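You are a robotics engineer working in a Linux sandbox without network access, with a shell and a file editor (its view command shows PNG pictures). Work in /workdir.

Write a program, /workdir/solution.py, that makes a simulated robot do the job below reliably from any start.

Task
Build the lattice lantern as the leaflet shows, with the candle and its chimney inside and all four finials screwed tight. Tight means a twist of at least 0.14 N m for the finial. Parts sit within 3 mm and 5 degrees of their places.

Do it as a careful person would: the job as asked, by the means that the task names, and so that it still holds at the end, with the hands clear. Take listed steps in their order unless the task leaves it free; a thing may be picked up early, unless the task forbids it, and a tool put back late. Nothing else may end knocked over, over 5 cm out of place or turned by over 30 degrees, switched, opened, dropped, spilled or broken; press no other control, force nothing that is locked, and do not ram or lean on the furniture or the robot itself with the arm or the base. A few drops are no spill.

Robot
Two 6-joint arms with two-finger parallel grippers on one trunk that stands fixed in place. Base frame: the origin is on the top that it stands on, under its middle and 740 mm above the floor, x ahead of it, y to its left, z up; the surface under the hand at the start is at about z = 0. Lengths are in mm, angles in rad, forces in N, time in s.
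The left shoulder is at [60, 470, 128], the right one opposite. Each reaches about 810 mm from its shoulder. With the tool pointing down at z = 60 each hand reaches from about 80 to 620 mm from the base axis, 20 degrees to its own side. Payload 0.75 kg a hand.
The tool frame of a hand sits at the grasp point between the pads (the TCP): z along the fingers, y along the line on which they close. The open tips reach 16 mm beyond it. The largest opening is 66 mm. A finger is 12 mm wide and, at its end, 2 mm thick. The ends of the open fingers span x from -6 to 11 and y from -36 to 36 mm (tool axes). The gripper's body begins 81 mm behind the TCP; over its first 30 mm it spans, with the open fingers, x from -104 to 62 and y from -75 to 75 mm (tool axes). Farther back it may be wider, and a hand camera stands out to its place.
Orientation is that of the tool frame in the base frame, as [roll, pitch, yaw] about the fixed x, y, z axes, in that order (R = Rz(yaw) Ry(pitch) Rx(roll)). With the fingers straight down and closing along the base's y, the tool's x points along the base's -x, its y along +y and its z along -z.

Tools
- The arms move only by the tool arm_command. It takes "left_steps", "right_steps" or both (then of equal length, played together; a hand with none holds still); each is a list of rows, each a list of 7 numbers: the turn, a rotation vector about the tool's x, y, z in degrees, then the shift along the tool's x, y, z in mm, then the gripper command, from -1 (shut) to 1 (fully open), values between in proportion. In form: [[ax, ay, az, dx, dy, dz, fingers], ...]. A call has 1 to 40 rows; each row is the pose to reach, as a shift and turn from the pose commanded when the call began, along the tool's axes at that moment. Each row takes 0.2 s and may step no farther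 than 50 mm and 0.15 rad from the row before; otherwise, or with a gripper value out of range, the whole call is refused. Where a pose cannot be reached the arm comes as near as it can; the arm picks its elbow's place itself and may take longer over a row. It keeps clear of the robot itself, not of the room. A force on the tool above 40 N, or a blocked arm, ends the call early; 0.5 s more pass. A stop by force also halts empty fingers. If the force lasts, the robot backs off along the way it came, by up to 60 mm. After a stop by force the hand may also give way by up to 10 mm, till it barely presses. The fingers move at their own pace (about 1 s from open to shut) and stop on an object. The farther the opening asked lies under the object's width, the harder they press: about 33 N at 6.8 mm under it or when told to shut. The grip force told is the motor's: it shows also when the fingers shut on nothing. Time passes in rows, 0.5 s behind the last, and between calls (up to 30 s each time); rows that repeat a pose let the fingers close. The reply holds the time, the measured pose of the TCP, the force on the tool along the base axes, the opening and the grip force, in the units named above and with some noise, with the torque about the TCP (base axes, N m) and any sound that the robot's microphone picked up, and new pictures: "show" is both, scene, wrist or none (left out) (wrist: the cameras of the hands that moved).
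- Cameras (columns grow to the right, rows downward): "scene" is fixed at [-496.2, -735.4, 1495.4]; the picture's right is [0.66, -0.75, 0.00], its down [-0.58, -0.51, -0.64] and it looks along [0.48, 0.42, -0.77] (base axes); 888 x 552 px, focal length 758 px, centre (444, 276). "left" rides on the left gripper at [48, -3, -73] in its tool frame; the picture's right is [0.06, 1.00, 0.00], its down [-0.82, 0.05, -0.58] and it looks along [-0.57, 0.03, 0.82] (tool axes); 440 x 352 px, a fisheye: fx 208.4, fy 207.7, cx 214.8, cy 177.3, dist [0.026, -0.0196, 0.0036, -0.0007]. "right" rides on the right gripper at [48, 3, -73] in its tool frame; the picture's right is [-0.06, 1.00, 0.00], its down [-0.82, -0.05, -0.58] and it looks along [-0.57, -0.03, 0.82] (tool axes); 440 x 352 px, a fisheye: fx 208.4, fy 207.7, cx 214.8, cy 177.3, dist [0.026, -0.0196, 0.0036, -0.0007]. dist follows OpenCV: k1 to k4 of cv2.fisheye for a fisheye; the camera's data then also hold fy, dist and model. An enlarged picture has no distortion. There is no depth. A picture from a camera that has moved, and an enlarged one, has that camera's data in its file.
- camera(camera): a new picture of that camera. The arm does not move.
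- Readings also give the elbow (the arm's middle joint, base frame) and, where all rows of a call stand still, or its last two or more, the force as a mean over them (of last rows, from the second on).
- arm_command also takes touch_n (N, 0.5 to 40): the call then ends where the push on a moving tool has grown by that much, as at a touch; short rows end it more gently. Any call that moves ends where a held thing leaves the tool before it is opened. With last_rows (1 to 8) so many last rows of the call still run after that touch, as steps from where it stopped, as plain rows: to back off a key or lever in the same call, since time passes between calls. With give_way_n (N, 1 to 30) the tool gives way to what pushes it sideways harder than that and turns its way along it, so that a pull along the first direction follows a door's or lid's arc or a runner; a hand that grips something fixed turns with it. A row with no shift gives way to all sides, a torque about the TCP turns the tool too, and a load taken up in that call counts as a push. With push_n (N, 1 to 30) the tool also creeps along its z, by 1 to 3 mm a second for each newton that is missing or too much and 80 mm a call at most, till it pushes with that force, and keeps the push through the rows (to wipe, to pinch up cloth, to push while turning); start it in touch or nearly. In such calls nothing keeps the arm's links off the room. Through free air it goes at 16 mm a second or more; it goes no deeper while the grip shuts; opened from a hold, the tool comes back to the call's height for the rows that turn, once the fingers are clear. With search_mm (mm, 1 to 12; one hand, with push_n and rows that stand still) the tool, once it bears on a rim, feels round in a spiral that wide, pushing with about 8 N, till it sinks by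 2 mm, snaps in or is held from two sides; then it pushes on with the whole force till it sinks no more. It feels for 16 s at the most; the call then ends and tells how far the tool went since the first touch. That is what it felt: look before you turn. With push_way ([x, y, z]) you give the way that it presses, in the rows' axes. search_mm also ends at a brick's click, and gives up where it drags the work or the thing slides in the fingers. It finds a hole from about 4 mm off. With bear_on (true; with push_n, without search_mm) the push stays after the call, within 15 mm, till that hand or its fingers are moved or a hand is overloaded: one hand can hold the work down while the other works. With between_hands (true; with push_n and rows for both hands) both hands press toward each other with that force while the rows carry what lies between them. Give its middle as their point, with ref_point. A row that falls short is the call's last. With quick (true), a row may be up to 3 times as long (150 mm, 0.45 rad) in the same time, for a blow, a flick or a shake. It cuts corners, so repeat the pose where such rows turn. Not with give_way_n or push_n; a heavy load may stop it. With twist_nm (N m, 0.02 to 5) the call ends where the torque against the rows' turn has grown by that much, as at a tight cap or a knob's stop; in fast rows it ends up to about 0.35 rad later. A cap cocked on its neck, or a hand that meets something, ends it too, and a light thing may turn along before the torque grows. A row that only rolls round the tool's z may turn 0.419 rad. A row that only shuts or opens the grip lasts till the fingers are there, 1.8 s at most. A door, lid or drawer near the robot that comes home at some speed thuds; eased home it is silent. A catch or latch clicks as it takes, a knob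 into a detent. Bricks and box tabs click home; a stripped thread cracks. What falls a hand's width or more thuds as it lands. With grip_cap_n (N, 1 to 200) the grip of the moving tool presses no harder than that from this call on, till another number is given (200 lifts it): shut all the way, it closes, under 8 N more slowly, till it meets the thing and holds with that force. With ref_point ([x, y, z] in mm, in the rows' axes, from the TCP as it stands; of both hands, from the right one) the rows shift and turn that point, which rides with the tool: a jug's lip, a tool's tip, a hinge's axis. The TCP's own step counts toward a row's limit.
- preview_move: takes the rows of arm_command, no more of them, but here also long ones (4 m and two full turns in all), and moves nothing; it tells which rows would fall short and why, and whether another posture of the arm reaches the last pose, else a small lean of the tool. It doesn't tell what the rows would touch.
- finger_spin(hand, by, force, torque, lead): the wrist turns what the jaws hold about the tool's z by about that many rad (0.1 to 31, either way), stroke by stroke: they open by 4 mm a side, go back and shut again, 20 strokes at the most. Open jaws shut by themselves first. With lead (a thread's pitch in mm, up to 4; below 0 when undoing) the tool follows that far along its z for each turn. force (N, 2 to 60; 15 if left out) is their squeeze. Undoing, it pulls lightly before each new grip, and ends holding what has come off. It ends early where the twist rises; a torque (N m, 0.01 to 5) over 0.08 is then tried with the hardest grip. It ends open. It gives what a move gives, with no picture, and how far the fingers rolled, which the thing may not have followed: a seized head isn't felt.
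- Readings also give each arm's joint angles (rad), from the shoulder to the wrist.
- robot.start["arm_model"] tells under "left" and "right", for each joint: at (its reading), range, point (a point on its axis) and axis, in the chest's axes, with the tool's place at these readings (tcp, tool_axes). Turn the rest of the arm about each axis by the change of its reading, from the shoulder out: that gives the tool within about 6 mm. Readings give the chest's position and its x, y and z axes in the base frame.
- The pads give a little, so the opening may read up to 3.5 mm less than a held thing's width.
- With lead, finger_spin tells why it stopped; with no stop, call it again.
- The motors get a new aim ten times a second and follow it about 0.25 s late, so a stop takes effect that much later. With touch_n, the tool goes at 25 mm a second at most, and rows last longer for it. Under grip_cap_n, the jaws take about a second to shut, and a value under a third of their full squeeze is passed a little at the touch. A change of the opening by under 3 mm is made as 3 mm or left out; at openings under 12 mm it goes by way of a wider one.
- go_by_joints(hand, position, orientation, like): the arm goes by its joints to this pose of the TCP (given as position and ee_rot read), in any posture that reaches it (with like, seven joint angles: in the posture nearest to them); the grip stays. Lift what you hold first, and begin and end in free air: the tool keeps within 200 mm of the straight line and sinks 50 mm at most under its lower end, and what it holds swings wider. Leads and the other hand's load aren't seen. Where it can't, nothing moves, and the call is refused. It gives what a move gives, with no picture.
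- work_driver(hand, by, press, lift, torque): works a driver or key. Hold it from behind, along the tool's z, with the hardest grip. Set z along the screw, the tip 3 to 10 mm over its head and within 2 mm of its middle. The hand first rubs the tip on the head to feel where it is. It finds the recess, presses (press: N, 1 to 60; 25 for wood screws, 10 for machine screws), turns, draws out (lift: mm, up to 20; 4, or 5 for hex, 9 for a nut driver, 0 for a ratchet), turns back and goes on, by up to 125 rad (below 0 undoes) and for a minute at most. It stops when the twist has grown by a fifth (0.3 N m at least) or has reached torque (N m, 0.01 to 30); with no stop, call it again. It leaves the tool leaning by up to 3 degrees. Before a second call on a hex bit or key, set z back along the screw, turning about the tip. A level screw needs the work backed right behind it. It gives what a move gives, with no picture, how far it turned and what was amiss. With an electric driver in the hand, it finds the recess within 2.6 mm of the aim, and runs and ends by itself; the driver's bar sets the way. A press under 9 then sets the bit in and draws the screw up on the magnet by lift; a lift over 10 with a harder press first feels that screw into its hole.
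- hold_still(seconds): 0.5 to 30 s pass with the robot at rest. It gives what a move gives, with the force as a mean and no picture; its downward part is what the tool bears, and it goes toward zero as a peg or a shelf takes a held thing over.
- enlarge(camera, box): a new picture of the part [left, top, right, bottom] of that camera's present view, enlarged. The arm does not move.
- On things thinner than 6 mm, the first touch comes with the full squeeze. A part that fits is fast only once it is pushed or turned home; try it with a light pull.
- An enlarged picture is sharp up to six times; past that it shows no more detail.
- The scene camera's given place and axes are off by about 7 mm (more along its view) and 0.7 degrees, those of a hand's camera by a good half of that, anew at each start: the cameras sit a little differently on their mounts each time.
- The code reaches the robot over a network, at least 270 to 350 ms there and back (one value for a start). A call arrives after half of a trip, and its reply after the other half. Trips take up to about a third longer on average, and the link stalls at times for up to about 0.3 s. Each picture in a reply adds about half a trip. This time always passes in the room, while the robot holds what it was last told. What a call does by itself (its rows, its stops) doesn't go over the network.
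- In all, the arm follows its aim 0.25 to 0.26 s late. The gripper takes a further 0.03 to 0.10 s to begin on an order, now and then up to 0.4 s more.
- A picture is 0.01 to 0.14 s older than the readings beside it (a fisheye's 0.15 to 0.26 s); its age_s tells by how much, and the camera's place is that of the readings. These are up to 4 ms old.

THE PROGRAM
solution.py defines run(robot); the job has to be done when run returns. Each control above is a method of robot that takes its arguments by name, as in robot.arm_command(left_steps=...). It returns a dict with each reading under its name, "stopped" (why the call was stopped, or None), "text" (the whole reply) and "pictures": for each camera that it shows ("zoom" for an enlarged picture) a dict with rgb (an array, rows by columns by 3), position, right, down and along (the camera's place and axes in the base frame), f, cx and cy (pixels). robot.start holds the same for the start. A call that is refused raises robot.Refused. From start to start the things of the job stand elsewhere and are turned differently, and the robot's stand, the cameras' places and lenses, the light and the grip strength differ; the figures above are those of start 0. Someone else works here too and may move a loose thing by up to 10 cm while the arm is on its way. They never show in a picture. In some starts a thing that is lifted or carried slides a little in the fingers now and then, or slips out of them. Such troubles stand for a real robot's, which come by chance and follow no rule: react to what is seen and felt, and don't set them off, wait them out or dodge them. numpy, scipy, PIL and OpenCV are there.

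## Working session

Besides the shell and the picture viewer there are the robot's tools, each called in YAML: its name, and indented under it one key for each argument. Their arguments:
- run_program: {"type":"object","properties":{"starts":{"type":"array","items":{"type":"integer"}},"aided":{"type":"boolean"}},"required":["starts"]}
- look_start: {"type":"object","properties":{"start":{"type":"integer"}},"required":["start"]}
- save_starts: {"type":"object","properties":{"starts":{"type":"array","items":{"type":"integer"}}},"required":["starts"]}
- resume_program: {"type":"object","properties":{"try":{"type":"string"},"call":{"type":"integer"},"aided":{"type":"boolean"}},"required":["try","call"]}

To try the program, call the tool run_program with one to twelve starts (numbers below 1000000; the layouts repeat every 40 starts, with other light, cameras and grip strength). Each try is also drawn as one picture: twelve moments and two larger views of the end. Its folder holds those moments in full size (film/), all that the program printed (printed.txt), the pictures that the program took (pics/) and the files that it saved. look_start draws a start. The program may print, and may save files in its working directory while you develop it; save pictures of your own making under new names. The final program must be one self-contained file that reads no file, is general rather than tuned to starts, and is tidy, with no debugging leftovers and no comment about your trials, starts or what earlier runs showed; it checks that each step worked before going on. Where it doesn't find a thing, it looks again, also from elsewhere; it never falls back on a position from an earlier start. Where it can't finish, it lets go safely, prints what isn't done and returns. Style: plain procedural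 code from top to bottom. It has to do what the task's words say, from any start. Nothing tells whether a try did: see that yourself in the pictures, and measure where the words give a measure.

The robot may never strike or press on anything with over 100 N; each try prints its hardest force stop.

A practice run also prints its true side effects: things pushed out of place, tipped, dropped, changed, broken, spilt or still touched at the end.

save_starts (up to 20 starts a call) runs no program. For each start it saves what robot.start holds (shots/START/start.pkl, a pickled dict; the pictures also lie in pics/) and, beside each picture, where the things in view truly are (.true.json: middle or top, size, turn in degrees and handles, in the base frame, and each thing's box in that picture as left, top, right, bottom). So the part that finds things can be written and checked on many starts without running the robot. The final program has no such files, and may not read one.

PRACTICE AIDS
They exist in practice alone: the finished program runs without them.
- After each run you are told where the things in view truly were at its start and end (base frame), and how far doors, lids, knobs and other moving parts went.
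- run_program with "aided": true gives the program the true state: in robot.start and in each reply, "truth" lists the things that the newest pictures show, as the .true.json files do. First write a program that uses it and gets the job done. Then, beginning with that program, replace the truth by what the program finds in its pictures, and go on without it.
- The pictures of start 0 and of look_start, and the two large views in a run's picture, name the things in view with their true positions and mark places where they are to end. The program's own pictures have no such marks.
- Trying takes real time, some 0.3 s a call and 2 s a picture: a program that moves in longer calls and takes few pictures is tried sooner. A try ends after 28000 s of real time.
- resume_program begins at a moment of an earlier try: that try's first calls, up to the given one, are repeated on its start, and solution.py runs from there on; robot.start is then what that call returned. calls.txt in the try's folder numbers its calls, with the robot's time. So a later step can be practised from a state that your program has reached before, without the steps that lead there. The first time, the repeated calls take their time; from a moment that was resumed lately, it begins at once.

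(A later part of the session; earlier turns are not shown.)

```bash
cd /workdir && cat src/f_search.py
```

```text
# ---------------------------------------------------------------- finding things

WORK_AREA = np.array([[50.0, -550.0], [570.0, 420.0]])
COUNTS = {"frame": 1, "hood": 1, "post": 4, "cup": 1, "candle": 1, "panel": 4, "chimney": 1, "finial": 4}
RACKS = {"post": ("peg", 55), "panel": ("holder", 45)}
TINTS = {"candle": (1, -1, 0), "finial": (0, 1, -1)}
RESTS = {  # the ways a thing can rest: its lean in degrees, the turn after which it looks the same, steps in that turn
    "base": [(0, 90, 24)], "frame": [(0, 90, 24)], "hood": [(0, 90, 15)], "cup": [(0, 360, 1)],
    "candle": [(0, 360, 1), (90, 180, 18)], "chimney": [(0, 360, 1), (90, 180, 24)],
    "post": [(0, 90, 6), (90, 180, 36)], "panel": [(0, 180, 30)],
    "finial": [(0, 360, 1), (102, 360, 20), (140, 360, 12)]}


def ground(points):
    """The height of the table, or of the board where that lies under the points."""
    if "board" not in CELL:
        return np.full(len(points), 12.0)
    local = (points[:, :2] - CELL["board"]["T"][:2, 3]) @ CELL["board"]["T"][:2, :2]
    return 12.0 * np.all(np.abs(local) < SHAPES["board"]["corners"].max(0)[:2], 1)


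def unexplained(view, known):
    """The pixels that show none of the known things, and are not on the picture's border."""
    free = np.pad(np.ones(view["rgb"].shape[:2], np.uint8)[2:, 2:], 1)
    for thing in known + view["robot"]:
        for body in SHAPES[thing["kind"]]["solids"]:
            points = apply(thing["T"], body["points"][:, :3])
            points = points[apply(inverse(view["T"]), points)[:, 2] > 20]
            if len(points) > 2 and points[:, 2].max() > 14 and thing["kind"] not in ("margin", "unknown"):
                hull = cv2.convexHull(project(view, points).round().astype(np.int32))
                cv2.polylines(cv2.fillConvexPoly(free, hull, 0), [hull], True, 0, 5)
    return free > 0


def edge_maps(view, glass):
    """For eight directions, how much each pixel speaks for an edge, as an odd number."""
    size = 1 + 2 * max(1, round(1.3 * view["f"] / view["range"]))
    if glass not in view["maps"]:
        maps, floor, (dx, dy) = [], 2.5 + 0.04 * smooth(view["rgb"]).mean(2), gradients(view["rgb"], glass)
        for angle in np.arange(8) * np.pi / 8:
            cos, sin = float(np.cos(angle)), float(np.sin(angle))
            clean = np.maximum(length(dx * sin - dy * cos) - 1.5 * length(dx * cos + dy * sin) - 0.7, 0)
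            maps.append(cv2.blur(cv2.dilate(clean / (clean + floor), np.ones((size, size))), (3, 3)))
        clutter = cv2.blur(sum(maps) / 8, (3 * size, 3 * size))
        view["maps"] = {glass: np.array([(100 * (edges - 0.6 * clutter) - 15).astype(np.int8) | 1 for edges in maps])}
    return view["maps"][glass]


def clues(view, kind, known):
    """The edges, and the small patches in the colour of this kind of thing, that no known thing accounts for."""
    free, colour = unexplained(view, known), np.zeros((1, 1), np.float32)
    if kind in TINTS:
        tint = np.log(smooth(view["rgb"]) + 12) @ np.float32(TINTS[kind])
        tinted = np.float32(free & (tint > np.percentile(np.append(tint[free], 0), 70) + 0.35))
        near, wide = [cv2.blur(tinted, (1 + int(size * view["f"] / view["range"]),) * 2) for size in (24, 90)]
        colour = 0.7 * (near - wide)
    edges = edge_maps(view, kind == "chimney")
    edges *= free
    return edges, colour


def evidence(view, maps, colour, thing, shifts):
    """How much the view speaks for the thing after each of the small shifts, and how much of it is then in sight."""
    eye, middle = view["T"][:3, 3], middle_of(thing)
    points, ways = contour(thing, eye)
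    few = np.arange(0, len(points), 1 + len(points) // 100)
    few = few[~hidden(eye, points[few], [thing])]
    pixels = project(view, points[few])
    strides = project(view, points[few] + ways[few]) - pixels
    bins = np.round(np.arctan2(strides[:, 1], strides[:, 0]) * 8 / np.pi).astype(np.int32) % 8
    cells, cell = np.unique(np.round((points[few] - middle) / (50, 50, 20)), axis=0, return_inverse=True)
    anchors = middle + cells[:, None] * (50, 50, 20)
    moved = project(view, anchors + shifts) - project(view, anchors)
    columns, rows = [np.clip(moved[..., k].round().astype(np.int32)[cell.ravel()] + pixels[:, k, None].round().astype(np.int32),
                             0, maps.shape[2 - k] - 1) for k in (0, 1)]
    values = maps.take((bins[:, None] * maps.shape[1] + rows) * maps.shape[2] + columns)
    tint = sample(colour, project(view, middle + shifts)[None])[0]
    return [values.sum(0) / (100 * len(few) + 1) + tint, np.count_nonzero(values, 0) / (len(few) + 1)]


def resting_turns(kind):
    return [turn(z=np.radians((k - steps // 2) * period / steps)) @ turn(x=np.radians(lean))
            for lean, period, steps in RESTS[kind] for k in range(steps)]


def search(kind, views, known, centres, turns, pitch):
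    """Poses of a thing that rests near one of the centres in one of the turns, the likeliest first."""
    grid = np.mgrid[-12 * pitch:12.5 * pitch:pitch, -12 * pitch:12.5 * pitch:pitch, 0:13:6].reshape(3, -1).T
    maps, found = [clues(view, kind, known) for view in views], []
    for centre, R in product(centres, turns):
        centred = pose(-middle_of({"kind": kind, "T": R})) @ R
        low = apply(centred, SHAPES[kind]["corners"]).min(0)
        levels = [ground(grid[:, :2] + centre + low[:2] * corner) for corner in CORNERS]
        shifts = grid[(grid[:, 2] >= np.min(levels, 0)) & (grid[:, 2] <= np.max(levels, 0))]
        thing = {"kind": kind, "T": shift(*centre, -low[2]) @ centred}
        total = np.zeros((2, len(shifts)))
        for view, (edges, colour) in zip(views, maps):
            if length(view["focus"][:2] - centre) < 230 and inside(view, project(view, (*centre, -low[2])), -60):
                total += evidence(view, edges, colour, thing, shifts)
        scores = total[0] / (total[1] + 1)
        for _ in range(2):
            best = scores.argmax()
            found.append({"kind": kind, "T": pose(shifts[best]) @ thing["T"], "score": scores[best]})
            scores[length(shifts - shifts[best]) < 18] = -9
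    return sorted(found, key=lambda guess: -guess["score"])


def distinct(guesses, count, apart):
    """The first few guesses that lie apart from all earlier ones."""
    chosen = []
    for guess in guesses:
        if len(chosen) < count and all(length(middle_of(guess) - middle_of(other)) > apart for other in chosen):
            chosen.append(guess)
    return chosen


def patches(area, size):
    """The middles of squares of that size that cover the area."""
    xs, ys = [along([low], [high], (high - low) / np.ceil((high - low) / size))[:, 0] for low, high in np.transpose(area)]
    return [(x, y) for y in ys for x in xs]


def unsure(views):
    """Leave the views the small error that calibration does not take away."""
    return [freedom([view], [0.4] * 3 + [0.0015] * 3, view["focus"]) for view in views]


def refit(views, targets, frees, reaches, left_out=None):
    """Fit the targets among all known things, and leave the views where they were believed to be."""
    support = fit(views, targets, all_but(left_out), frees + unsure(views), reaches)
    for view in views:
        view["T"] = view["believed"]
    return support


def cast_about(views, targets, members, spread, about, axes=None):
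    """Fit things that have moved farther than expected, from many poses round the believed one."""
    believed, basis, results = [member["T"] for member in members], freedom(members, spread, about, axes)["basis"], []
    random = np.random.default_rng(CELL["calls"])
    for count in range(30):
        step = basis @ random.normal(size=basis.shape[1]) * min(1, count / 5)
        displace(members, about, step)
        free = freedom(members, np.divide(spread, 2.5), about + step[:3], axes)
        results.append((refit(views, targets, [free], (12, 4, 1.5)), [member["T"] for member in members]))
        for member, T in zip(members, believed):
            member["T"] = T
        if results[-1][0] > 0.68:
            break
    support, poses = max(results, key=lambda result: result[0])
    for member, T in zip(members, poses):
        member.update(T=T, support=support)


def pin_down(guess, views):
    """The best fitting pose close to a guess, also among poses that lean over the board's edge."""
    kind, centre, random = guess["kind"], middle_of(guess), np.random.default_rng(CELL["calls"])
    views = [view for view in views if inside(view, project(view, centre), -20)]
    turns = resting_turns(kind) + [pose(axes=guess["T"][:3, :3])]
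    if np.ptp(ground(around(guess, 8))) > 0:
        most = 0.9 if kind == "finial" else 0.45
        turns += [turn(*np.eye(3)[k % 2] * random.uniform(-most, most)) @ turns[random.integers(len(turns))]
                  for k in range(5 * len(turns) + 60)]
    guesses = search(kind, views, all_but(guess), [centre[:2]], turns, 1.2)[:5]
    for thing in guesses:
        free = freedom([thing], [1.5, 1.5, 1.5, 0.04, 0.04, 0.08], middle_of(thing))
        refit(views, [thing], [free], (3, 2, 1.5), guess)
    return max(guesses, key=lambda thing: thing["support"])


def end_for_end(thing):
    return thing["T"] @ shift(z=SHAPES[thing["kind"]]["corners"][:, 2].max()) @ turn(x=np.pi)


def inspect(guess):
    """Look at a guess closely from several sides; on a lying candle, also for the end that has the wick."""
    hand, views = "left" if middle_of(guess)[1] > 0 else "right", []
    park(OTHER[hand])
    for _ in range(2):
        watch(hand, middle_of(guess), [ARMS[OTHER[hand]]["joints"]], (280, 420), (0.8, 1.5), views)
        views += snap(hand, around(guess, 30))
    views += snap("scene", around(guess, 30))
    thing = pin_down(guess, views)
    if thing["kind"] == "candle" and lean_of(thing["T"]) > 1:
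        wicks = [{"kind": "wick", "T": T, "candle": T} for T in (thing["T"], end_for_end(thing))]
        for wick in wicks:
            fit(views, [wick], [thing], [freedom([wick], [0.7, 0.7, 0, 0, 0, 0])], (2,))
        thing["T"] = max(wicks, key=lambda wick: wick["support"])["candle"]
    return thing


def missing(kind):
    return COUNTS[kind] - sum(thing["kind"] == kind for thing in THINGS)


def has_room(thing):
    others = [other for other in THINGS if other["kind"] in RESTS]
    return gap([thing], bodies(others)) > -4 and all(length(middle_of(thing) - middle_of(other)) > 14 for other in others)


def is_sure(thing):
    return thing["support"] > (0.33 if thing["kind"] == "chimney" else 0.42)


def find_rack(kind, views):
    """Posts and panels stand in rows of four: take the run of places, through one of the guesses, that fits best."""
    (stand, pitch), runs = RACKS[kind], []
    guesses = search(kind, views, THINGS, patches(WORK_AREA, 100), resting_turns(kind)[:RESTS[kind][0][2]], 4)
    for guess in [pin_down(guess, views) for guess in distinct(guesses, 5, 35)]:
        row = [{"kind": kind, "T": pose(k * pitch * CELL["board"]["T"][:3, 1]) @ guess["T"]} for k in range(-3, 4)]
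        supports = [refit(views, [thing], [freedom([thing], [1, 1, 1, 0.01, 0.01, 0.03], middle_of(thing))], (3, 2, 1.5))
                    for thing in row]
        runs += [(np.mean(supports[k:k + 4]), row[k:k + 4]) for k in range(4)]
    support, row = max(runs, key=lambda run: run[0])
    for thing in row if support > 0.4 else ():
        THINGS.extend([thing, {"kind": stand, "T": thing["T"]}])


def identify(kind, views, area):
    """Add to the known things those of a kind that the views show within the area."""
    guesses = search(kind, views, THINGS, patches(area, 100), resting_turns(kind), 4)
    for guess in distinct(guesses, missing(kind) + 3, 22):
        if not missing(kind) or guess["score"] < (0.22 if kind in TINTS else 0.1):
            break
        thing = pin_down(guess, views)
        if kind in TINTS or (thing["support"] > 0.28 and has_room(thing)):
            thing = inspect(thing)
            if is_sure(thing) and has_room(thing):
                THINGS.append(thing)


def find_fixture(kind, views, xs, ys):
    """Find the board or the leaflet by its outline, from guesses at these distances from the base."""
    guesses = [{"kind": kind, "T": shift(*CELL["base"]["T"][:2, 3] + (x, y)), "support": 0} for x in xs for y in ys]
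    for guess in guesses:
        if fit(views, [guess], THINGS, [freedom([guess], [18, 18, 0, 0, 0, 0.04])], (38, 10, 3)) > 0.4:
            break
    CELL[kind] = max(guesses, key=lambda guess: guess["support"])
    THINGS.append(CELL[kind])


def look_down(hand, target):
    obstacles = bodies(THINGS)
    choices = [joints for joints in viewpoints(hand, target, (330, 420), (0.9, 1.5), 1500)
               if gap(moving_parts(hand, joints), obstacles) >= 30]
    travel(hand, min(choices, key=lambda joints: abs(joints[5]) + abs(joints[3]) + 3 * tool_pose(hand, joints)[2, 2],
                     default=ARMS[hand]["joints"]))


def find_base():
    for hand in HANDS:
        look_down(hand, (340, 0, 0))
        for view in snap(hand, block(200, 500, -160, 160, 0, 100)):
            guesses = distinct(search("base", [view], [], patches([[200, -200], [500, 200]], 100), resting_turns("base"), 4), 3, 12)
            for base in guesses:
                fit([view], [base], [], [freedom([base], [4, 4, 10, 0.04, 0.04, 0.04])], (22, 8, 3, 2))
            base = max(guesses, key=lambda guess: guess["support"])
            if base["support"] > 0.45:
                CELL["base"] = {"kind": "base", "T": shift(*base["T"][:2, 3], 12) @ turn(z=yaw_of(base["T"]))}
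                return
        park(hand)
    raise Setback("the lantern's base is not to be seen")


def survey(area):
    """Pictures of an area, from the fixed camera and from the hands."""
    park_both()
    views = [view for x, y in patches(area, 270) for view in snap("scene", square(140, 30, x, y))]
    for x, y in patches(area, 200):
        hand = "left" if y > 0 else "right"
        park(OTHER[hand])
        look_down(hand, (x, y, 30))
        views += snap(hand, square(110, 40, x, y))
    return views


def look_for(kinds, areas):
    """Search one area after the other, with the hands kept high, till no thing of these kinds is missing."""
    park_both()
    THINGS[:] = all_but(UNKNOWN) + [UNKNOWN]
    try:
        for area in areas:
            views = survey(area) if any(map(missing, kinds)) else []
            if "board" not in CELL:
                find_fixture("board", views, (-20, -80, 40), (0, -60, 60))
                find_fixture("leaflet", views, (205, 170, 240), (-115, -70, -160))
            for kind in kinds:
                if kind in RACKS and missing(kind) == 4:
                    find_rack(kind, views)
                if missing(kind):
                    identify(kind, views, area)
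    finally:
        THINGS[:] = all_but(UNKNOWN)


def find_again(thing):
    """Search for a thing that has been moved or has fallen, first near the place where it last was."""
    if "seat" in thing:
        del thing.pop("seat")["part"]
    THINGS[:] = all_but(thing)
    centre = np.clip(middle_of(thing)[:2], WORK_AREA[0] + 100, WORK_AREA[1] - 100)
    look_for([thing["kind"]], [(centre - 130, centre + 130), WORK_AREA])
```

```bash
cd /workdir && cat src/h_handle.py
```

```text
# ---------------------------------------------------------------- taking things and putting them in place

def miss(hand, T, point):
    """How far a point (tool frame) is from where it would be with the tool at T."""
    return difference(T @ pose(point), tool_pose(hand) @ pose(point))


def steer(hand, T, point, within, tries=5):
    for _ in range(tries):
        if length(miss(hand, T, point) * (1, 1, 0.2, 20, 20, 40)) < within:
            break
        servo(hand, T, point)


def squeeze(plan):
    set_fingers(plan["hand"], 0, PARTS[plan["thing"]["kind"]]["squeeze"])
    if not min(plan["width"] - 4.5, 0.55 * plan["width"]) < ARMS[plan["hand"]]["width"] < plan["width"] + 4:
        raise Setback(f"the fingers missed the {plan['thing']['kind']}")


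def close_in(hand, tool):
    """Lower the open fingers to the pose tool."""
    move_straight(hand, shift(z=18) @ tool)
    steer(hand, shift(z=16) @ tool, PAD, 1.5, 3)
    move_straight(hand, shift(z=1) @ tool, 6)
    steer(hand, tool, PAD, 0.7, 3)


def grasp(plan):
    hand, thing = plan["hand"], plan["thing"]
    arm, kind = ARMS[hand], thing["kind"]
    park(OTHER[hand])
    thing["T"] = plan["start"]
    travel(hand, posture(hand, shift(z=LIFT) @ thing["T"] @ plan["grip"]), min(66.0, plan["width"] + 14.0))
    spread = [2, 2, 0.5, 0.015, 0.015, 0.04] if lean_of(thing["T"]) < 0.1 else [2, 2, 1, 0.04, 0.04, 0.05]
    refit(look_at(around(thing, 15), (hand, "scene")), [thing], [freedom([thing], spread)], (7, 2.5, 1.5))
    if thing["support"] < 0.3 or not (is_sure(thing) or "checked" in thing or kind == "rod"):
        raise Setback(f"the {kind} is not where it was")
    close_in(hand, thing["T"] @ plan["grip"])
    squeeze(plan)
    arm.update(held=thing, grasp=inverse(tool_pose(hand)) @ thing["T"])
    plan["start"] = thing["T"]


def rise(hand, height):
    """Go straight up by that height, or by as much of it as is in reach."""
    while height > 10 and reach(hand, shift(z=height) @ tool_pose(hand), 0.05) is None:
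        height -= 10
    move_straight(hand, shift(z=height) @ tool_pose(hand), 8)


def let_go(plan, height=LIFT):
    arm = ARMS[plan["hand"]]
    arm["held"] = None
    relax(plan["hand"])
    set_fingers(plan["hand"], arm["opening"] or max(plan["width"], arm["width"]) + 8)
    rise(plan["hand"], height)


def set_down(plan, T):
    """Bring the held thing to the pose T on the table or in its rack."""
    hand, over = plan["hand"], LIFT if plan["thing"]["kind"] == "post" else 22
    tool = shift(z=2.5 if lean_of(T) > 1 else 0) @ T @ inverse(ARMS[hand]["grasp"])
    travel(hand, posture(hand, shift(z=LIFT) @ tool))
    for _ in range(6):
        move_straight(hand, shift(z=over) @ tool, 8)
        steer(hand, shift(z=over - 2) @ tool, ARMS[hand]["grasp"][:3, 3], 1, 3)
        move_straight(hand, tool, 3)
        if miss(hand, tool, PAD)[2] > -10:
            break
    steer(hand, tool, PAD, 0.3, 1)


def check_place(hand, thing):
    """Look how a thing has come to rest under the hand, and search for it where it is not there."""
    found = pin_down(thing, look_at(around(thing, 35), (hand, "scene")))
    thing.update(T=found["T"], checked=True)
    if not is_sure(found) or (thing["kind"] == "candle" and lean_of(thing["T"]) > 1):
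        rise(hand, 100)
        find_again(thing)


def locate(views, thing, spread, about=None, axes=None):
    """Fit the lantern and then a thing at it to the same views, so that the one is known closely against the other."""
    base = CELL["base"]
    lantern = [base] + [other for other in all_but(thing) if "seat" in other]
    marks = [base] + [other for other in lantern if other["kind"] in GUIDES.values()]
    if refit(views, marks, [freedom(lantern, [1.5, 1.5, 0, 0, 0, 0.015])], (6,)) < 0.3:
        cast_about(look_at(around(base, 60), CAMERAS), marks, lantern, [15, 15, 0, 0, 0, 0.12], base["T"][:3, 3])
    frees = ([freedom(lantern, [1, 1, 0, 0, 0, 0.01])] + unsure(views)
             + [freedom([mark], [0.15, 0.15, 0, 0.001, 0.001, 0.004]) for mark in marks[1:]])
    fit(views, marks, THINGS, frees, (2.5,))
    free = freedom([thing], spread, about, axes)
    fit(views, [thing], THINGS, [free], (4 * max(spread), 2.5))
    fit(views, [thing] + marks, THINGS, [free] + frees, (1.5,))


def measure(hand, seat, slip):
    """Find where the held thing lies in the fingers, and where the lantern is."""
    thing, tool = ARMS[hand]["held"], tool_pose(hand)
    views = look_at(np.vstack([around(thing, 12), ball(apply(place_of(seat), (0, 0, seat["entry"] - 10)), 45)]), CAMERAS)
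    locate(views, thing, slip * np.array([1, 0.4, 1, 0.008, 0.025, 0.008]), apply(tool, PAD), tool[:3, :3])
    if not is_sure(thing):
        cast_about(views, [thing], [thing], [4, 1, 4, 0.03, 0.25, 0.03], apply(tool, PAD), tool[:3, :3])
    if thing["support"] < 0.3:
        raise Setback(f"the {thing['kind']} is not to be made out in the fingers")
    ARMS[hand]["grasp"] = inverse(tool) @ thing["T"]


SEATS = [{"kind": kind, "T": T, "entry": entry, "depth": depth, "hover": hover} for kind, entry, depth, hover, places in (
    ("cup", 4, 4, 130, [shift(z=22)]), ("candle", 8, 8, 90, [shift(z=26)]), ("chimney", 14, 9, 85, [shift(z=26)]),
    ("post", 146, 26, 162, [shift(x, y, 16) for y in (-52, 52) for x in (52, -52)]),
    ("panel", 119, 9, 145, [turn(z=k * np.pi / 2) @ shift(0, -52, 22) for k in (0, 1, 3, 2)]),
    ("frame", 21, 9, 38, [shift(z=141)]), ("finial", 9, 4.5, 26, [shift(x, y, 153) for x, y in RODS]),
    ("hood", 6, 6, 50, [shift(z=147)])) for T in places]
GUIDES = {"candle": "cup", "chimney": "cup", "panel": "post", "hood": "frame"}


def place_of(seat):
    """Where a part belongs, given the play of the parts that guide it."""
    T = CELL["base"]["T"] @ seat["T"]
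    guides = [thing for thing in THINGS if "seat" in thing and thing["kind"] == GUIDES.get(seat["kind"])
              and length(difference(thing["T"], T)[:2]) < 60]
    tops = [apply(guide["T"] - CELL["base"]["T"] @ guide["seat"]["T"], UP * SHAPES[guide["kind"]]["corners"].max(0))
            for guide in guides]
    return shift(*np.mean(tops, 0)[:2]) @ T if guides else T


def tool_over(hand, seat, height):
    return place_of(seat) @ shift(z=height) @ inverse(ARMS[hand]["grasp"])


def height_over(thing, seat):
    return thing["T"][2, 3] - place_of(seat)[2, 3]


def has_entered(thing, seat):
    return (height_over(thing, seat) < seat["entry"] - seat["depth"] / 2 and lean_of(thing["T"]) < 0.09
            and length(difference(thing["T"], place_of(seat))[:2]) < 6)


def sway(hand, T, sizes):
    """Press towards T while the hand sways to and fro through it, in ever new directions."""
    command = commands_for(hand, [posture(hand, T)])[0]
    k = np.arange(24)[:, None]
    swings = np.sin(np.pi * k / 23) * np.cos([1.0, 1.0, 0, 0.9, 0.9, 0.7] * k) * np.cos(0.3 * k - np.pi / 2 * np.arange(6))
    send(hand, [nudged(command, swing * sizes) for swing in swings])


def enter(hand, seat, drop):
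    """Start the held thing into its seat, and look whether it has gone in or has only moved in the fingers."""
    arm, thing, entry, depth = ARMS[hand], ARMS[hand]["held"], seat["entry"], seat["depth"]
    for _ in range(8):
        if gap(arm_parts(hand, posture(hand, tool_over(hand, seat, drop)))[2:], surroundings(thing)[0]) < -3:
            raise Setback(f"the {thing['kind']} has moved too far in the fingers")
        move_straight(hand, tool_over(hand, seat, entry + 7), 8)
        measure(hand, seat, 1)
        foot = arm["grasp"][:3, 3]
        steer(hand, tool_over(hand, seat, entry + 3), foot, 0.6)
        for height in entry - np.minimum([0, 2, 4, 9, *np.arange(9, max(10, depth), 4)], depth):
            if height_over(thing, seat) > max(height, entry - 0.75 * depth):
                servo(hand, tool_over(hand, seat, max(height, height_over(thing, seat) - 4)), foot, 0.8)
        for size in (2, 3):
            if not has_entered(thing, seat):
                goal = tool_over(hand, seat, min(entry, height_over(thing, seat)) - 6)
                sway(hand, shift(*0.5 * miss(hand, goal, foot)[:2]) @ goal, np.array([size, size, 0, 0, 0, 0.01]))
        measure(hand, seat, 2)
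        if has_entered(thing, seat):
            return
        move_straight(hand, shift(z=entry + 14 - height_over(thing, seat)) @ tool_pose(hand), 8)
    raise Setback(f"the {seat['kind']} does not go in")


def push_home(hand, seat, drop):
    arm, kind = ARMS[hand], seat["kind"]
    if height_over(arm["held"], seat) > drop + 30:
        set_fingers(hand, 0, 4)
        while height_over(arm["held"], seat) > drop + 12:
            before = height_over(arm["held"], seat)
            move_straight(hand, tool_over(hand, seat, max(drop + 8, before - 30)), 5)
            if height_over(arm["held"], seat) > before - 2:
                raise Setback(f"the {kind} sticks")
    move_straight(hand, tool_over(hand, seat, drop - 1), 4)
    if not drop and height_over(arm["held"], seat) > 1:
        sway(hand, tool_over(hand, seat, -2), np.array([1.5, 1.5, 0, 0.015, 0.015, 0.04]))


def jog(seat):
    """Shake a post low down between half open fingers, so that it drops from the rim into its pocket."""
    post, foot = seat["part"], {"kind": "post foot", "T": place_of(seat) @ shift(z=6)}
    plan = best_of(takings(foot, surroundings(post)))
    hand, grip = plan["hand"], inverse(place_of(seat)) @ plan["start"] @ plan["grip"]
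    seat["hand"] = hand
    park(OTHER[hand])
    travel(hand, posture(hand, shift(z=80) @ place_of(seat) @ grip), 36)
    locate(look_at(around(post, 30), (hand, "scene")), post, [1, 1, 1, 0.01, 0.01, 0.03], middle_of(post))
    tool, corners = place_of(seat) @ grip, [(0, 0), (4, 4), (-4, -4), (0, 0), (4, -4), (-4, 4), (0, 0)]
    close_in(hand, tool)
    set_fingers(hand, 25)
    follow(hand, [posture(hand, shift(*spot) @ tool) for a, b in zip(corners, corners[1:]) for spot in np.linspace(a, b, 7)])
    set_fingers(hand, 36)
    rise(hand, 70)


def roll(hand, angle, stride, **options):
    """Roll the wrist to that angle."""
    by = angle - ARMS[hand]["joints"][5]
    send(hand, [ARMS[hand]["command"] @ turn(z=a) for a in np.linspace(0, by, 2 + int(abs(by) / stride))[1:]], **options)


def tighten(hand):
    """Roll the wrist on by one stroke. Tells whether the finial stops it, and then stands well over the twist asked for."""
    try:
        roll(hand, 2.75, 0.14, twist_nm=0.2)
    except Setback:
        for _ in range(6):
            send(hand, [ARMS[hand]["command"] @ turn(z=angle) for angle in (0.01, 0.02, 0.02)])
            if ARMS[hand]["twist"] > 0.24:
                return True
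    return False


def screw(plan):
    """Turn a finial down stroke by stroke, and centre the hand on it anew for each one."""
    hand, seat, finial = plan["hand"], plan["seat"], plan["thing"]
    ARMS[hand]["held"] = None
    relax(hand)
    park(OTHER[hand])
    for stroke in range(12):
        seat["tight"] = tighten(hand)
        if seat["tight"]:
            return
        set_fingers(hand, 34)
        if ARMS[hand]["adrift"]:
            fix_command(hand)
        if tool_pose(hand)[2, 3] < place_of(seat)[2, 3] + 17.5:
            rise(hand, 8)
        roll(hand, -2.8, 0.4)
        finial["T"] = place_of(seat) @ shift(z=max(0, 4 - 0.7 * stroke))
        locate(look_at(ball(finial["T"][:3, 3], 60), (hand, "scene")), finial, [0.3, 0.3, 1.5, 0, 0, 0])
        upright = turn(z=np.arctan2(*tool_pose(hand)[1::-1, 0])) @ turn(x=np.pi)
        steer(hand, pose(apply(place_of(seat), (0, 0, 20.5))) @ upright, (0, 0, 12), 0.6, 4)
        squeeze(plan)
    raise Setback("the finial does not get tight")


def insert(plan):
    """Take a part to its seat, or take hold again of one that is not yet home."""
    hand, thing, seat = plan["hand"], plan["thing"], plan["seat"]
    seat["T"] = seat["T"] @ inverse(place_of(seat)) @ plan["end"]
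    grasp(plan)
    if "part" not in seat:
        rise(hand, LIFT)
        postures = [posture(hand, tool_over(hand, seat, z)) for z in (seat["entry"], plan["drop"], seat["hover"])]
        travel(hand, postures[-1])
        watch(OTHER[hand], apply(place_of(seat), (0, 0, seat["entry"] + 5)), postures)
        measure(hand, seat, 2.5)
        enter(hand, seat, plan["drop"])
        seat["part"], thing["seat"] = thing, seat
    if seat["kind"] == "finial":
        screw(plan)
    else:
        push_home(hand, seat, plan["drop"])
    let_go(plan, LIFT if seat["entry"] > 100 else max(LIFT, seat["hover"]))


def is_seated(seat, hand):
    """Look whether the part that the hand has let go sits in its seat."""
    thing = seat["part"]
    if ARMS[OTHER[hand]]["parked"]:
        watch(OTHER[hand], apply(place_of(seat), (0, 0, seat["entry"] + 5)), [ARMS[hand]["joints"]])
    views, results = look_at(around(thing, 30), CAMERAS), []
    for T in (place_of(seat) @ shift(z=2), thing["T"]):
        thing["T"] = T
        locate(views, thing, [1, 1, 3, 0.015, 0.015, 0.06], middle_of(thing))
        results.append((thing["support"], inverse(place_of(seat)) @ thing["T"]))
    support, offset = max(results, key=lambda result: result[0])
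    thing.update(T=place_of(seat) @ offset, support=support)
    if not is_sure(thing):
        cast_about(views, [thing], [thing], [5, 5, 5, 0.15, 0.15, 0.1], middle_of(thing))
    offset, period = inverse(place_of(seat)) @ thing["T"], 2 * np.pi / PARTS[seat["kind"]]["turns"]
    twisted = period > 1 and abs((yaw_of(offset) + period / 2) % period - period / 2) > 0.06
    if thing["support"] < 0.3:
        find_again(thing)
    elif length(offset[:2, 3]) < 2.3 and offset[2, 3] < 1.8 and lean_of(offset) < 0.045 and not twisted:
        return seat.get("tight", seat["kind"] != "finial")
    elif seat["kind"] not in ("post", "panel", "frame", "finial") or not has_entered(thing, seat):
        del thing["seat"], seat["part"]
    return False
```

```bash
cd /workdir && cat src/i_job.py; cat tools/build.sh tools/hooks.py
```

```text
# ---------------------------------------------------------------- the job

def loose_things(*kinds):
    return [thing for thing in THINGS if thing["kind"] in kinds and "seat" not in thing]


def look_afresh(*kinds):
    THINGS[:] = all_but(*loose_things(*kinds))
    look_for(kinds, [WORK_AREA])


def plans_for(seat):
    """Ways to get on with a seat: a move straight to it or, failing that, to a spot from where it can go on."""
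    kind, goal = seat["kind"], place_of(seat)
    tilts = (0, {"finial": 0, "panel": 90}.get(kind, 70))
    if "part" in seat:
        period = 2 * np.pi / PARTS[kind]["turns"]
        return [dict(way, seat=seat, drop=0, end=goal @ turn(z=round(yaw_of(inverse(goal) @ way["start"]) / period) * period))
                for way in takings(seat["part"], surroundings(seat["part"]), tilts)]
    hands = [hand for hand in HANDS if SIDE[hand] * seat["T"][1, 3] > -10]
    loose = sorted(loose_things(kind), key=lambda thing: -SIDE[hands[0]] * thing["T"][1, 3])
    drops = (0, 10, 20, 30) if kind in ("post", "panel") else (0,)
    plans = ranked([dict(plan, seat=seat) for thing in loose for solids in [surroundings(thing)]
                    for plan in moves(takings(thing, solids, tilts), goal, solids, seat["hover"], drops)])
    for thing in loose if kind != "panel" else ():
        plans = plans or moves_aside(thing, hands) or plans_to_free(thing)
    return plans


def plans_to_free(thing):
    """Ways to move a thing to any open place, or else to move away a neighbour that is in the way of that."""
    plans = moves_aside(thing, HANDS) or (moves_aside(thing, HANDS, True) if lean_of(thing["T"]) > 1 else [])
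    for other in loose_things(*MOVABLE) if not plans and not takings(thing, surroundings(thing)) else ():
        if not plans and takings(thing, surroundings(thing, other)):
            plans = moves_aside(other, HANDS, lean_of(other["T"]) > 1)
    return plans


def carry_out(plans):
    plan = CELL["under way"] = best_of(plans)
    if "seat" in plan:
        plan["seat"]["hand"] = plan["hand"]
        insert(plan)
    else:
        grasp(plan)
        rise(plan["hand"], LIFT)
        set_down(plan, plan["end"])
        let_go(plan)
    del CELL["under way"]
    if "seat" not in plan:
        check_place(plan["hand"], plan["thing"])


def recover():
    """After a move that broke off: put back what is still held, draw back, and find out where the part is."""
    if "under way" not in CELL:
        return
    plan = CELL["under way"]
    hand, thing, seat = plan["hand"], plan["thing"], plan.get("seat")
    if ARMS[hand]["adrift"]:
        fix_command(hand)
    held = ARMS[hand]["held"] and ARMS[hand]["width"] > plan["width"] / 2 and thing["kind"] != "rod"
    FAILED.append(plan["end" if held else "start"] @ plan["grip"])
    over = seat and length(difference(thing["T"], place_of(seat))[:2]) < 10
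    if over and (not held or has_entered(thing, seat)):
        seat["part"], thing["seat"] = thing, seat
    if held and "seat" not in thing:
        set_down(plan, plan["start"])
    del CELL["under way"]
    let_go(plan, 130 if "seat" in thing and seat["T"][2, 3] + seat["entry"] < 100 else LIFT)
    if "seat" not in thing and thing["kind"] != "rod":
        check_place(hand, thing)


def persist(step, tries):
    """Repeat a step till it reports that it is done. Where a hand has met something, look what has been moved."""
    for _ in range(tries):
        try:
            recover()
            if CELL.pop("bumped", False) and "board" in CELL:
                look_afresh("frame", *MOVABLE)
            if step():
                return
        except (Setback, CELL["robot"].Refused) as setback:
            print(f"Trying again: {setback}.")
    raise Setback("it did not work in many tries")


def fill(seat):
    """One move towards filling a seat. Tells whether it is filled."""
    if "part" in seat and is_seated(seat, seat["hand"]):
        return True
    if "part" in seat and seat["kind"] == "post":
        jog(seat)
    elif plans := plans_for(seat):
        carry_out(plans)
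    else:
        look_afresh(seat["kind"])
    return False


HOME = np.array([283.0, 2.0])
MOVABLE = ("cup", "candle", "chimney", "hood", "finial")


def in_the_way(thing):
    """Whether a thing lies where the lantern is to stand, or could not be taken beside it."""
    built = {"kind": "lantern" if thing["kind"] in ("finial", "hood") else "base", "T": shift(*HOME, 12)}
    fixtures = [other for other in THINGS if other["kind"] not in RESTS]
    return gap([thing], bodies([built])) < 12 or not takings(thing, solids_of(fixtures + [built]))


def pull_towards(goal):
    """Pull the base by one of its rods, where that brings it nearer to the goal and square. Tells whether it did."""
    base, finials = CELL["base"], loose_things("finial")
    solids, pulls = surroundings(base, *finials)[1], [(base["T"], None)]
    for (x, y), angle in product(RODS, np.radians([0, -22, 22, -45, 45])):
        way = apply(turn(z=angle), unit((x, y, 0)))
        for distance in range(5, 35 if angle else 100, 5):
            T = base["T"] @ pose((x, y, 0) + distance * way) @ turn(z=distance * np.sin(angle) / 225) @ shift(-x, -y)
            if gap([dict(base, T=T)], solids) < min(7, gap([base], solids)):
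                break
            pulls.append((T, shift(x, y)))

    def cost(T, corner):
        crowding = sum(max(0, 95 - np.abs(apply(inverse(T), middle_of(finial))).max()) for finial in finials)
        effort = 0 if corner is None else 1.5 + 0.3 * CELL["pulls"] ** 2
        return length(T[:2, 3] - goal) ** 2 / 30 + 500 * yaw_of(T) ** 2 + crowding ** 2 / 14 + effort

    T, corner = min(pulls, key=lambda option: cost(*option))
    if corner is not None:
        pull({"kind": "rod", "T": base["T"] @ corner}, shift(*((T - base["T"]) @ corner)[:2, 3]))
    return corner is not None


def draw_near():
    """One move towards having the base where both hands reach all of it. Tells whether it is there."""
    base, blockers = CELL["base"], [thing for thing in loose_things(*MOVABLE) if in_the_way(thing)]
    for thing in blockers:
        if plans := plans_to_free(thing):
            carry_out(plans)
            return False
    for thing in blockers:
        thing["waits"] = thing.get("waits", 0) + 1
        if thing["waits"] < 4 and takings(thing, surroundings(thing, base)):
            pull_towards(base["T"][:2, 3] + 45 * unit((base["T"] - thing["T"])[:2, 3]))
            return False
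    return not pull_towards(HOME)


def pull(rod, motion):
    plan = CELL["under way"] = best_of(takings(rod, surroundings()))
    base, hand, before = CELL["base"], plan["hand"], rod["T"]
    grasp(plan)
    move_straight(hand, shift(z=2) @ motion @ tool_pose(hand), 4)
    let_go(plan)
    del CELL["under way"]
    CELL["pulls"] += 1
    base["T"] = shift(*(rod["T"] - before)[:2, 3]) @ base["T"]
    free = freedom([base], [3, 3, 0, 0, 0, 0.1], rod["T"][:3, 3])
    views = look_at(around(base, 25), (hand, "scene"))
    if refit(views, [base], [free], (25, 8, 3, 1.5)) < 0.4:
        cast_about(views, [base], [base], [15, 15, 0, 0, 0, 0.12], base["T"][:3, 3])


def begin(robot):
    pictures = robot.start["pictures"]
    CELL.update(robot=robot, calls=-1, pulls=0, cameras=CAMERAS, lenses=pictures, scene=camera_pose(pictures["scene"]))
    for hand in HANDS:
        ARMS[hand] = {"stand": SHOULDERS[hand], "zero": np.zeros(6), "held": None, "opening": 66.0,
                      "adrift": True, "parked": False}
    take_readings(robot.start)
    for hand, arm in ARMS.items():
        arm["mount"] = arm["given mount"] = inverse(arm["read"]) @ camera_pose(pictures[hand])
    THINGS[:] = [ROOM, MARGIN, UNKNOWN]


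def get_bearings():
    park_both()
    find_base()
    calibrate()
    THINGS.append(CELL["base"])
    return True


def take_stock():
    """Find the parts. Finials that are hidden now can wait till the board is clearer."""
    look_for(COUNTS, [WORK_AREA])
    return not any(missing(kind) for kind in COUNTS if kind != "finial")


def withdraw():
    park_both()
    return True


def release(hand):
    """The last resort: lower what the hand holds onto whatever is under it, and open the fingers."""
    thing = ARMS[hand]["held"]
    with suppress(Setback, CELL["robot"].Refused):
        while thing and gap(moving_parts(hand), surroundings(thing)[0]) > 4:
            move_straight(hand, shift(z=-gap(moving_parts(hand), surroundings(thing)[0])) @ tool_pose(hand), 4)
    ARMS[hand]["held"] = None
    with suppress(Setback, CELL["robot"].Refused):
        set_fingers(hand, 66)


def run(robot):
    begin(robot)
    steps = [("finding the base", get_bearings, 3), ("finding the parts", take_stock, 3),
             ("drawing the base near", draw_near, 20)]
    steps += [(seat["kind"], partial(fill, seat), 12) for seat in SEATS]
    try:
        while steps:
            persist(*steps[0][1:])
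            del steps[0]
        print("The lantern is built and its finials are tight.")
    except Setback as setback:
        print(f"Giving up: {setback}. Not done: {', '.join(step[0] for step in steps)}.")
    try:
        persist(withdraw, 4)
    except Setback:
        print("The hands could not be taken back to their rest.")
        for hand in HANDS:
            release(hand)
#!/bin/bash
# tools/build.sh main.py  -> dev solution.py
cd /workdir; cat src/[a-y]_*.py tools/hooks.py "$@" > solution.py; python3 -m py_compile solution.py
# ---- development hooks (never in the final program)
import pickle, time, traceback, os, resource
np.set_printoptions(suppress=True, linewidth=220, precision=2)
DEG = np.array([1, 1, 1, 57.3, 57.3, 57.3]); CAP = 4000
def log(*a):
    with open('dev.txt', 'a') as f: print(CELL.get('calls'), *a, file=f)
def dump(name, obj):
    with open(name, 'ab') as f: pickle.dump(obj, f)
def state(): return ({k: v for k, v in CELL.items() if k != 'robot'} | {'lenses': {c: dict(l, rgb=np.broadcast_to(np.uint8(0), l['rgb'].shape[:2] + (0,))) for c, l in CELL['lenses'].items()}}, ARMS, THINGS)
def checkpoint(tag):
    log('CHECKPOINT', tag, 'cpu', round(time.process_time()), 'clock', CELL['reply']['clock'], 'MB', resource.getrusage(0).ru_maxrss // 1024); dump('states.pkl', (CELL['calls'], tag, state()))
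def slim(v): return {k: x for k, x in v.items() if k not in ('rgb', 'seat', 'maps')}
def wrap(g):
    f = globals()[g.__name__]
    return lambda *a, **k: g(f, *a, **k)
ZOOMS = []; QUIET = []
@wrap
def snap(f, camera, points):
    vs = f(camera, points)
    for v in vs:
        v['call'] = CELL['calls']; v['zoom'] = len(ZOOMS); ZOOMS.append(0); dump('views.pkl', slim(v))
        dump('jpg%d.pkl' % (v['zoom'] // 100), cv2.imencode('.jpg', v['rgb'], [cv2.IMWRITE_JPEG_QUALITY, 93, cv2.IMWRITE_JPEG_SAMPLING_FACTOR, 0x111111])[1].tobytes())
    return vs
@wrap
def fit(f, views, targets, things, frees, reaches=(6, 2.5, 1.5)):
    before = [t['T'] for t in targets]; vb = [v['T'] for v in views]
    s = f(views, targets, things, frees, reaches)
    if not QUIET and (reaches[-1] < 2 or targets[0]['kind'] in ('board', 'leaflet', 'wick')):
        log(' fit', ' '.join('%s %.2f' % (t['kind'], t.get('support', 0)) for t in targets[:2]), '|', ' '.join('%s%s %.2f' % (v.get('camera', '?')[0], v.get('call'), v.get('support', 0)) for v in views[:3]), '|',
            *[np.round(x['basis'] @ x['moved'] * DEG, 1) for x in frees[:2]])
        dump('fits.pkl', dict(call=CELL['calls'], views=[slim(v) for v in views], targets=[slim(t) for t in targets], things=[slim(t) for t in things], before=before, vb=vb))
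    return s
@wrap
def take_readings(f, reply):
    r = f(reply); CELL['reply'] = {k: v for k, v in reply.items() if k not in ('pictures', 'arm_model')}
    dump('reads.pkl', dict(CELL['reply'], call=CELL['calls']))
    if reply['stopped']: log('STOPPED', reply['stopped'])
    if reply.get('sound'): log('SOUND', reply['sound'])
    if reply['clock'] > CAP: raise KeyboardInterrupt('dev time cap')
    return r
@wrap
def adjust(f, s):
    m = f(s); CELL['misfits'] = (len(m), len(s)); return m
@wrap
def servo(f, hand, T, point, *a):
    f(hand, T, point, *a); log('  servo', np.round(miss(hand, T, point)[:3], 1), 'z %.1f' % apply(tool_pose(hand), point)[2])
@wrap
def set_fingers(f, hand, *a):
    f(hand, *a); log('  fingers', hand, np.round(a, 1), ARMS[hand]['width'], CELL['reply'][hand + '_grasp_force'], 'z %.1f' % tool_pose(hand)[2, 3])
@wrap
def send(f, h, poses, **k):
    J = lambda T: joints_for(inverse(SHOULDERS[h]) @ T)
    q0, c0 = ARMS[h]['joints'], J(ARMS[h]['command'])
    f(h, poses, **k)
    if poses: dump('moves.pkl', dict(call=CELL['calls'], hand=h, q0=q0, c0=c0, rows=[J(T) for T in poses[-4:]], n=len(poses), q1=ARMS[h]['joints'], held=ARMS[h]['held'] and ARMS[h]['held']['kind']))
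@wrap
def pin_down(f, guess, views):
    QUIET.append(1); t = f(guess, views); QUIET.pop()
    vs = [v for v in views if inside(v, project(v, middle_of(t)), -20)]
    dump('pins.pkl', dict(call=CELL['calls'], views=[slim(v) for v in vs], targets=[slim(t)], things=[slim(x) for x in THINGS]))
    log('PIN', t['kind'], middle_of(t).round(), 'by', (middle_of(t) - middle_of(guess)).round(), 'lean %d sc %.2f s %.2f' % (np.degrees(lean_of(t['T'])), guess.get('score', 0), t['support']))
    return t
@wrap
def cast_about(f, views, targets, members, *a):
    T = members[0]['T']; s = targets[0].get('support', 0); QUIET.append(1); f(views, targets, members, *a); QUIET.pop()
    log('CAST', targets[0]['kind'], '%.2f -> %.2f' % (s, targets[0]['support']), np.round(difference(members[0]['T'], T) * DEG, 1))
    dump('fits.pkl', dict(call=CELL['calls'], views=[slim(v) for v in views], targets=[slim(t) for t in targets], things=[slim(t) for t in THINGS]))
@wrap
def survey(f, area):
    CELL['surveys'] = CELL.get('surveys', 0) + (area is WORK_AREA)
    if CELL['surveys'] > 4: raise KeyboardInterrupt('dev survey cap')
    vs = f(area); dump('surveys.pkl', dict(call=CELL['calls'], area=area, views=[slim(v) for v in vs], things=[slim(x) for x in THINGS])); log('SURVEY', np.round(area).ravel()); return vs
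def _wrap(name):
    f = globals()[name]
    def g(hand, T, *a, **k):
        r = f(hand, T, *a, **k); point = ARMS[hand]['grasp'][:3, 3] if ARMS[hand]['held'] else PAD
        log('  ' + name[:5], '->', np.round(miss(hand, T, point) * DEG, 1), 'z %.1f' % apply(tool_pose(hand), point)[2], 'lead', np.round(lead_of(hand) * 1000).astype(int), 'Fz %d' % CELL['reply'][hand + '_ft_force'][2])
        return r
    globals()[name] = g
_wrap('sway'); _wrap('move_straight')
@wrap
def carry_out(f, plans):
    plan = plans[0]
    log("PLAN", plan["thing"]["kind"], plan["hand"], 'tilt', plan["tilt"], 'w', plan['width'], 'drop', plan["drop"], 'merit %.0f' % plan["merit"], plan['start'][:3, 3].round(), 'lean %d' % np.degrees(lean_of(plan['start'])), 'seat' if 'seat' in plan else plan['end'][:3, 3].round())
    f(plans)
@wrap
def is_seated(f, seat, hand):
    t = seat['part']; ok = f(seat, hand); log('RESULT', t['kind'], ok, np.round(difference(inverse(place_of(seat)) @ t['T'], np.eye(4)) * DEG, 1), '%.2f' % t['support']); return ok
@wrap
def pull(f, *a):
    f(*a); log('BASE', CELL['base']['T'][:2, 3].round(), '%.1f %.2f' % (np.degrees(yaw_of(CELL['base']['T'])), CELL['base']['support']))
@wrap
def jog(f, *a):
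    log('JOG'); f(*a)
@wrap
def tighten(f, hand):
    n = CELL['calls']; r = f(hand); log('  twist', r, CELL['calls'] - n, '%.2f j %.2f' % (ARMS[hand]['twist'], ARMS[hand]['joints'][5]), 'base', CELL['base']['T'][:2, 3].round(1), '%.1f' % np.degrees(yaw_of(CELL['base']['T']))); return r
class Setback(Exception):
    def __init__(s, text):
        super().__init__(text)
        if 'torque' not in text: log('SETBACK', text); dump('states.pkl', (CELL['calls'], 'setback', state()))
@wrap
def persist(f, step, tries):
    f(step, tries); checkpoint(getattr(step, '__name__', 'seat%d' % sum('part' in s for s in SEATS)))
@wrap
def run(f, robot):
    try: f(robot)
    except BaseException: log(traceback.format_exc()); print(traceback.format_exc()[-200:]); checkpoint('end')
```

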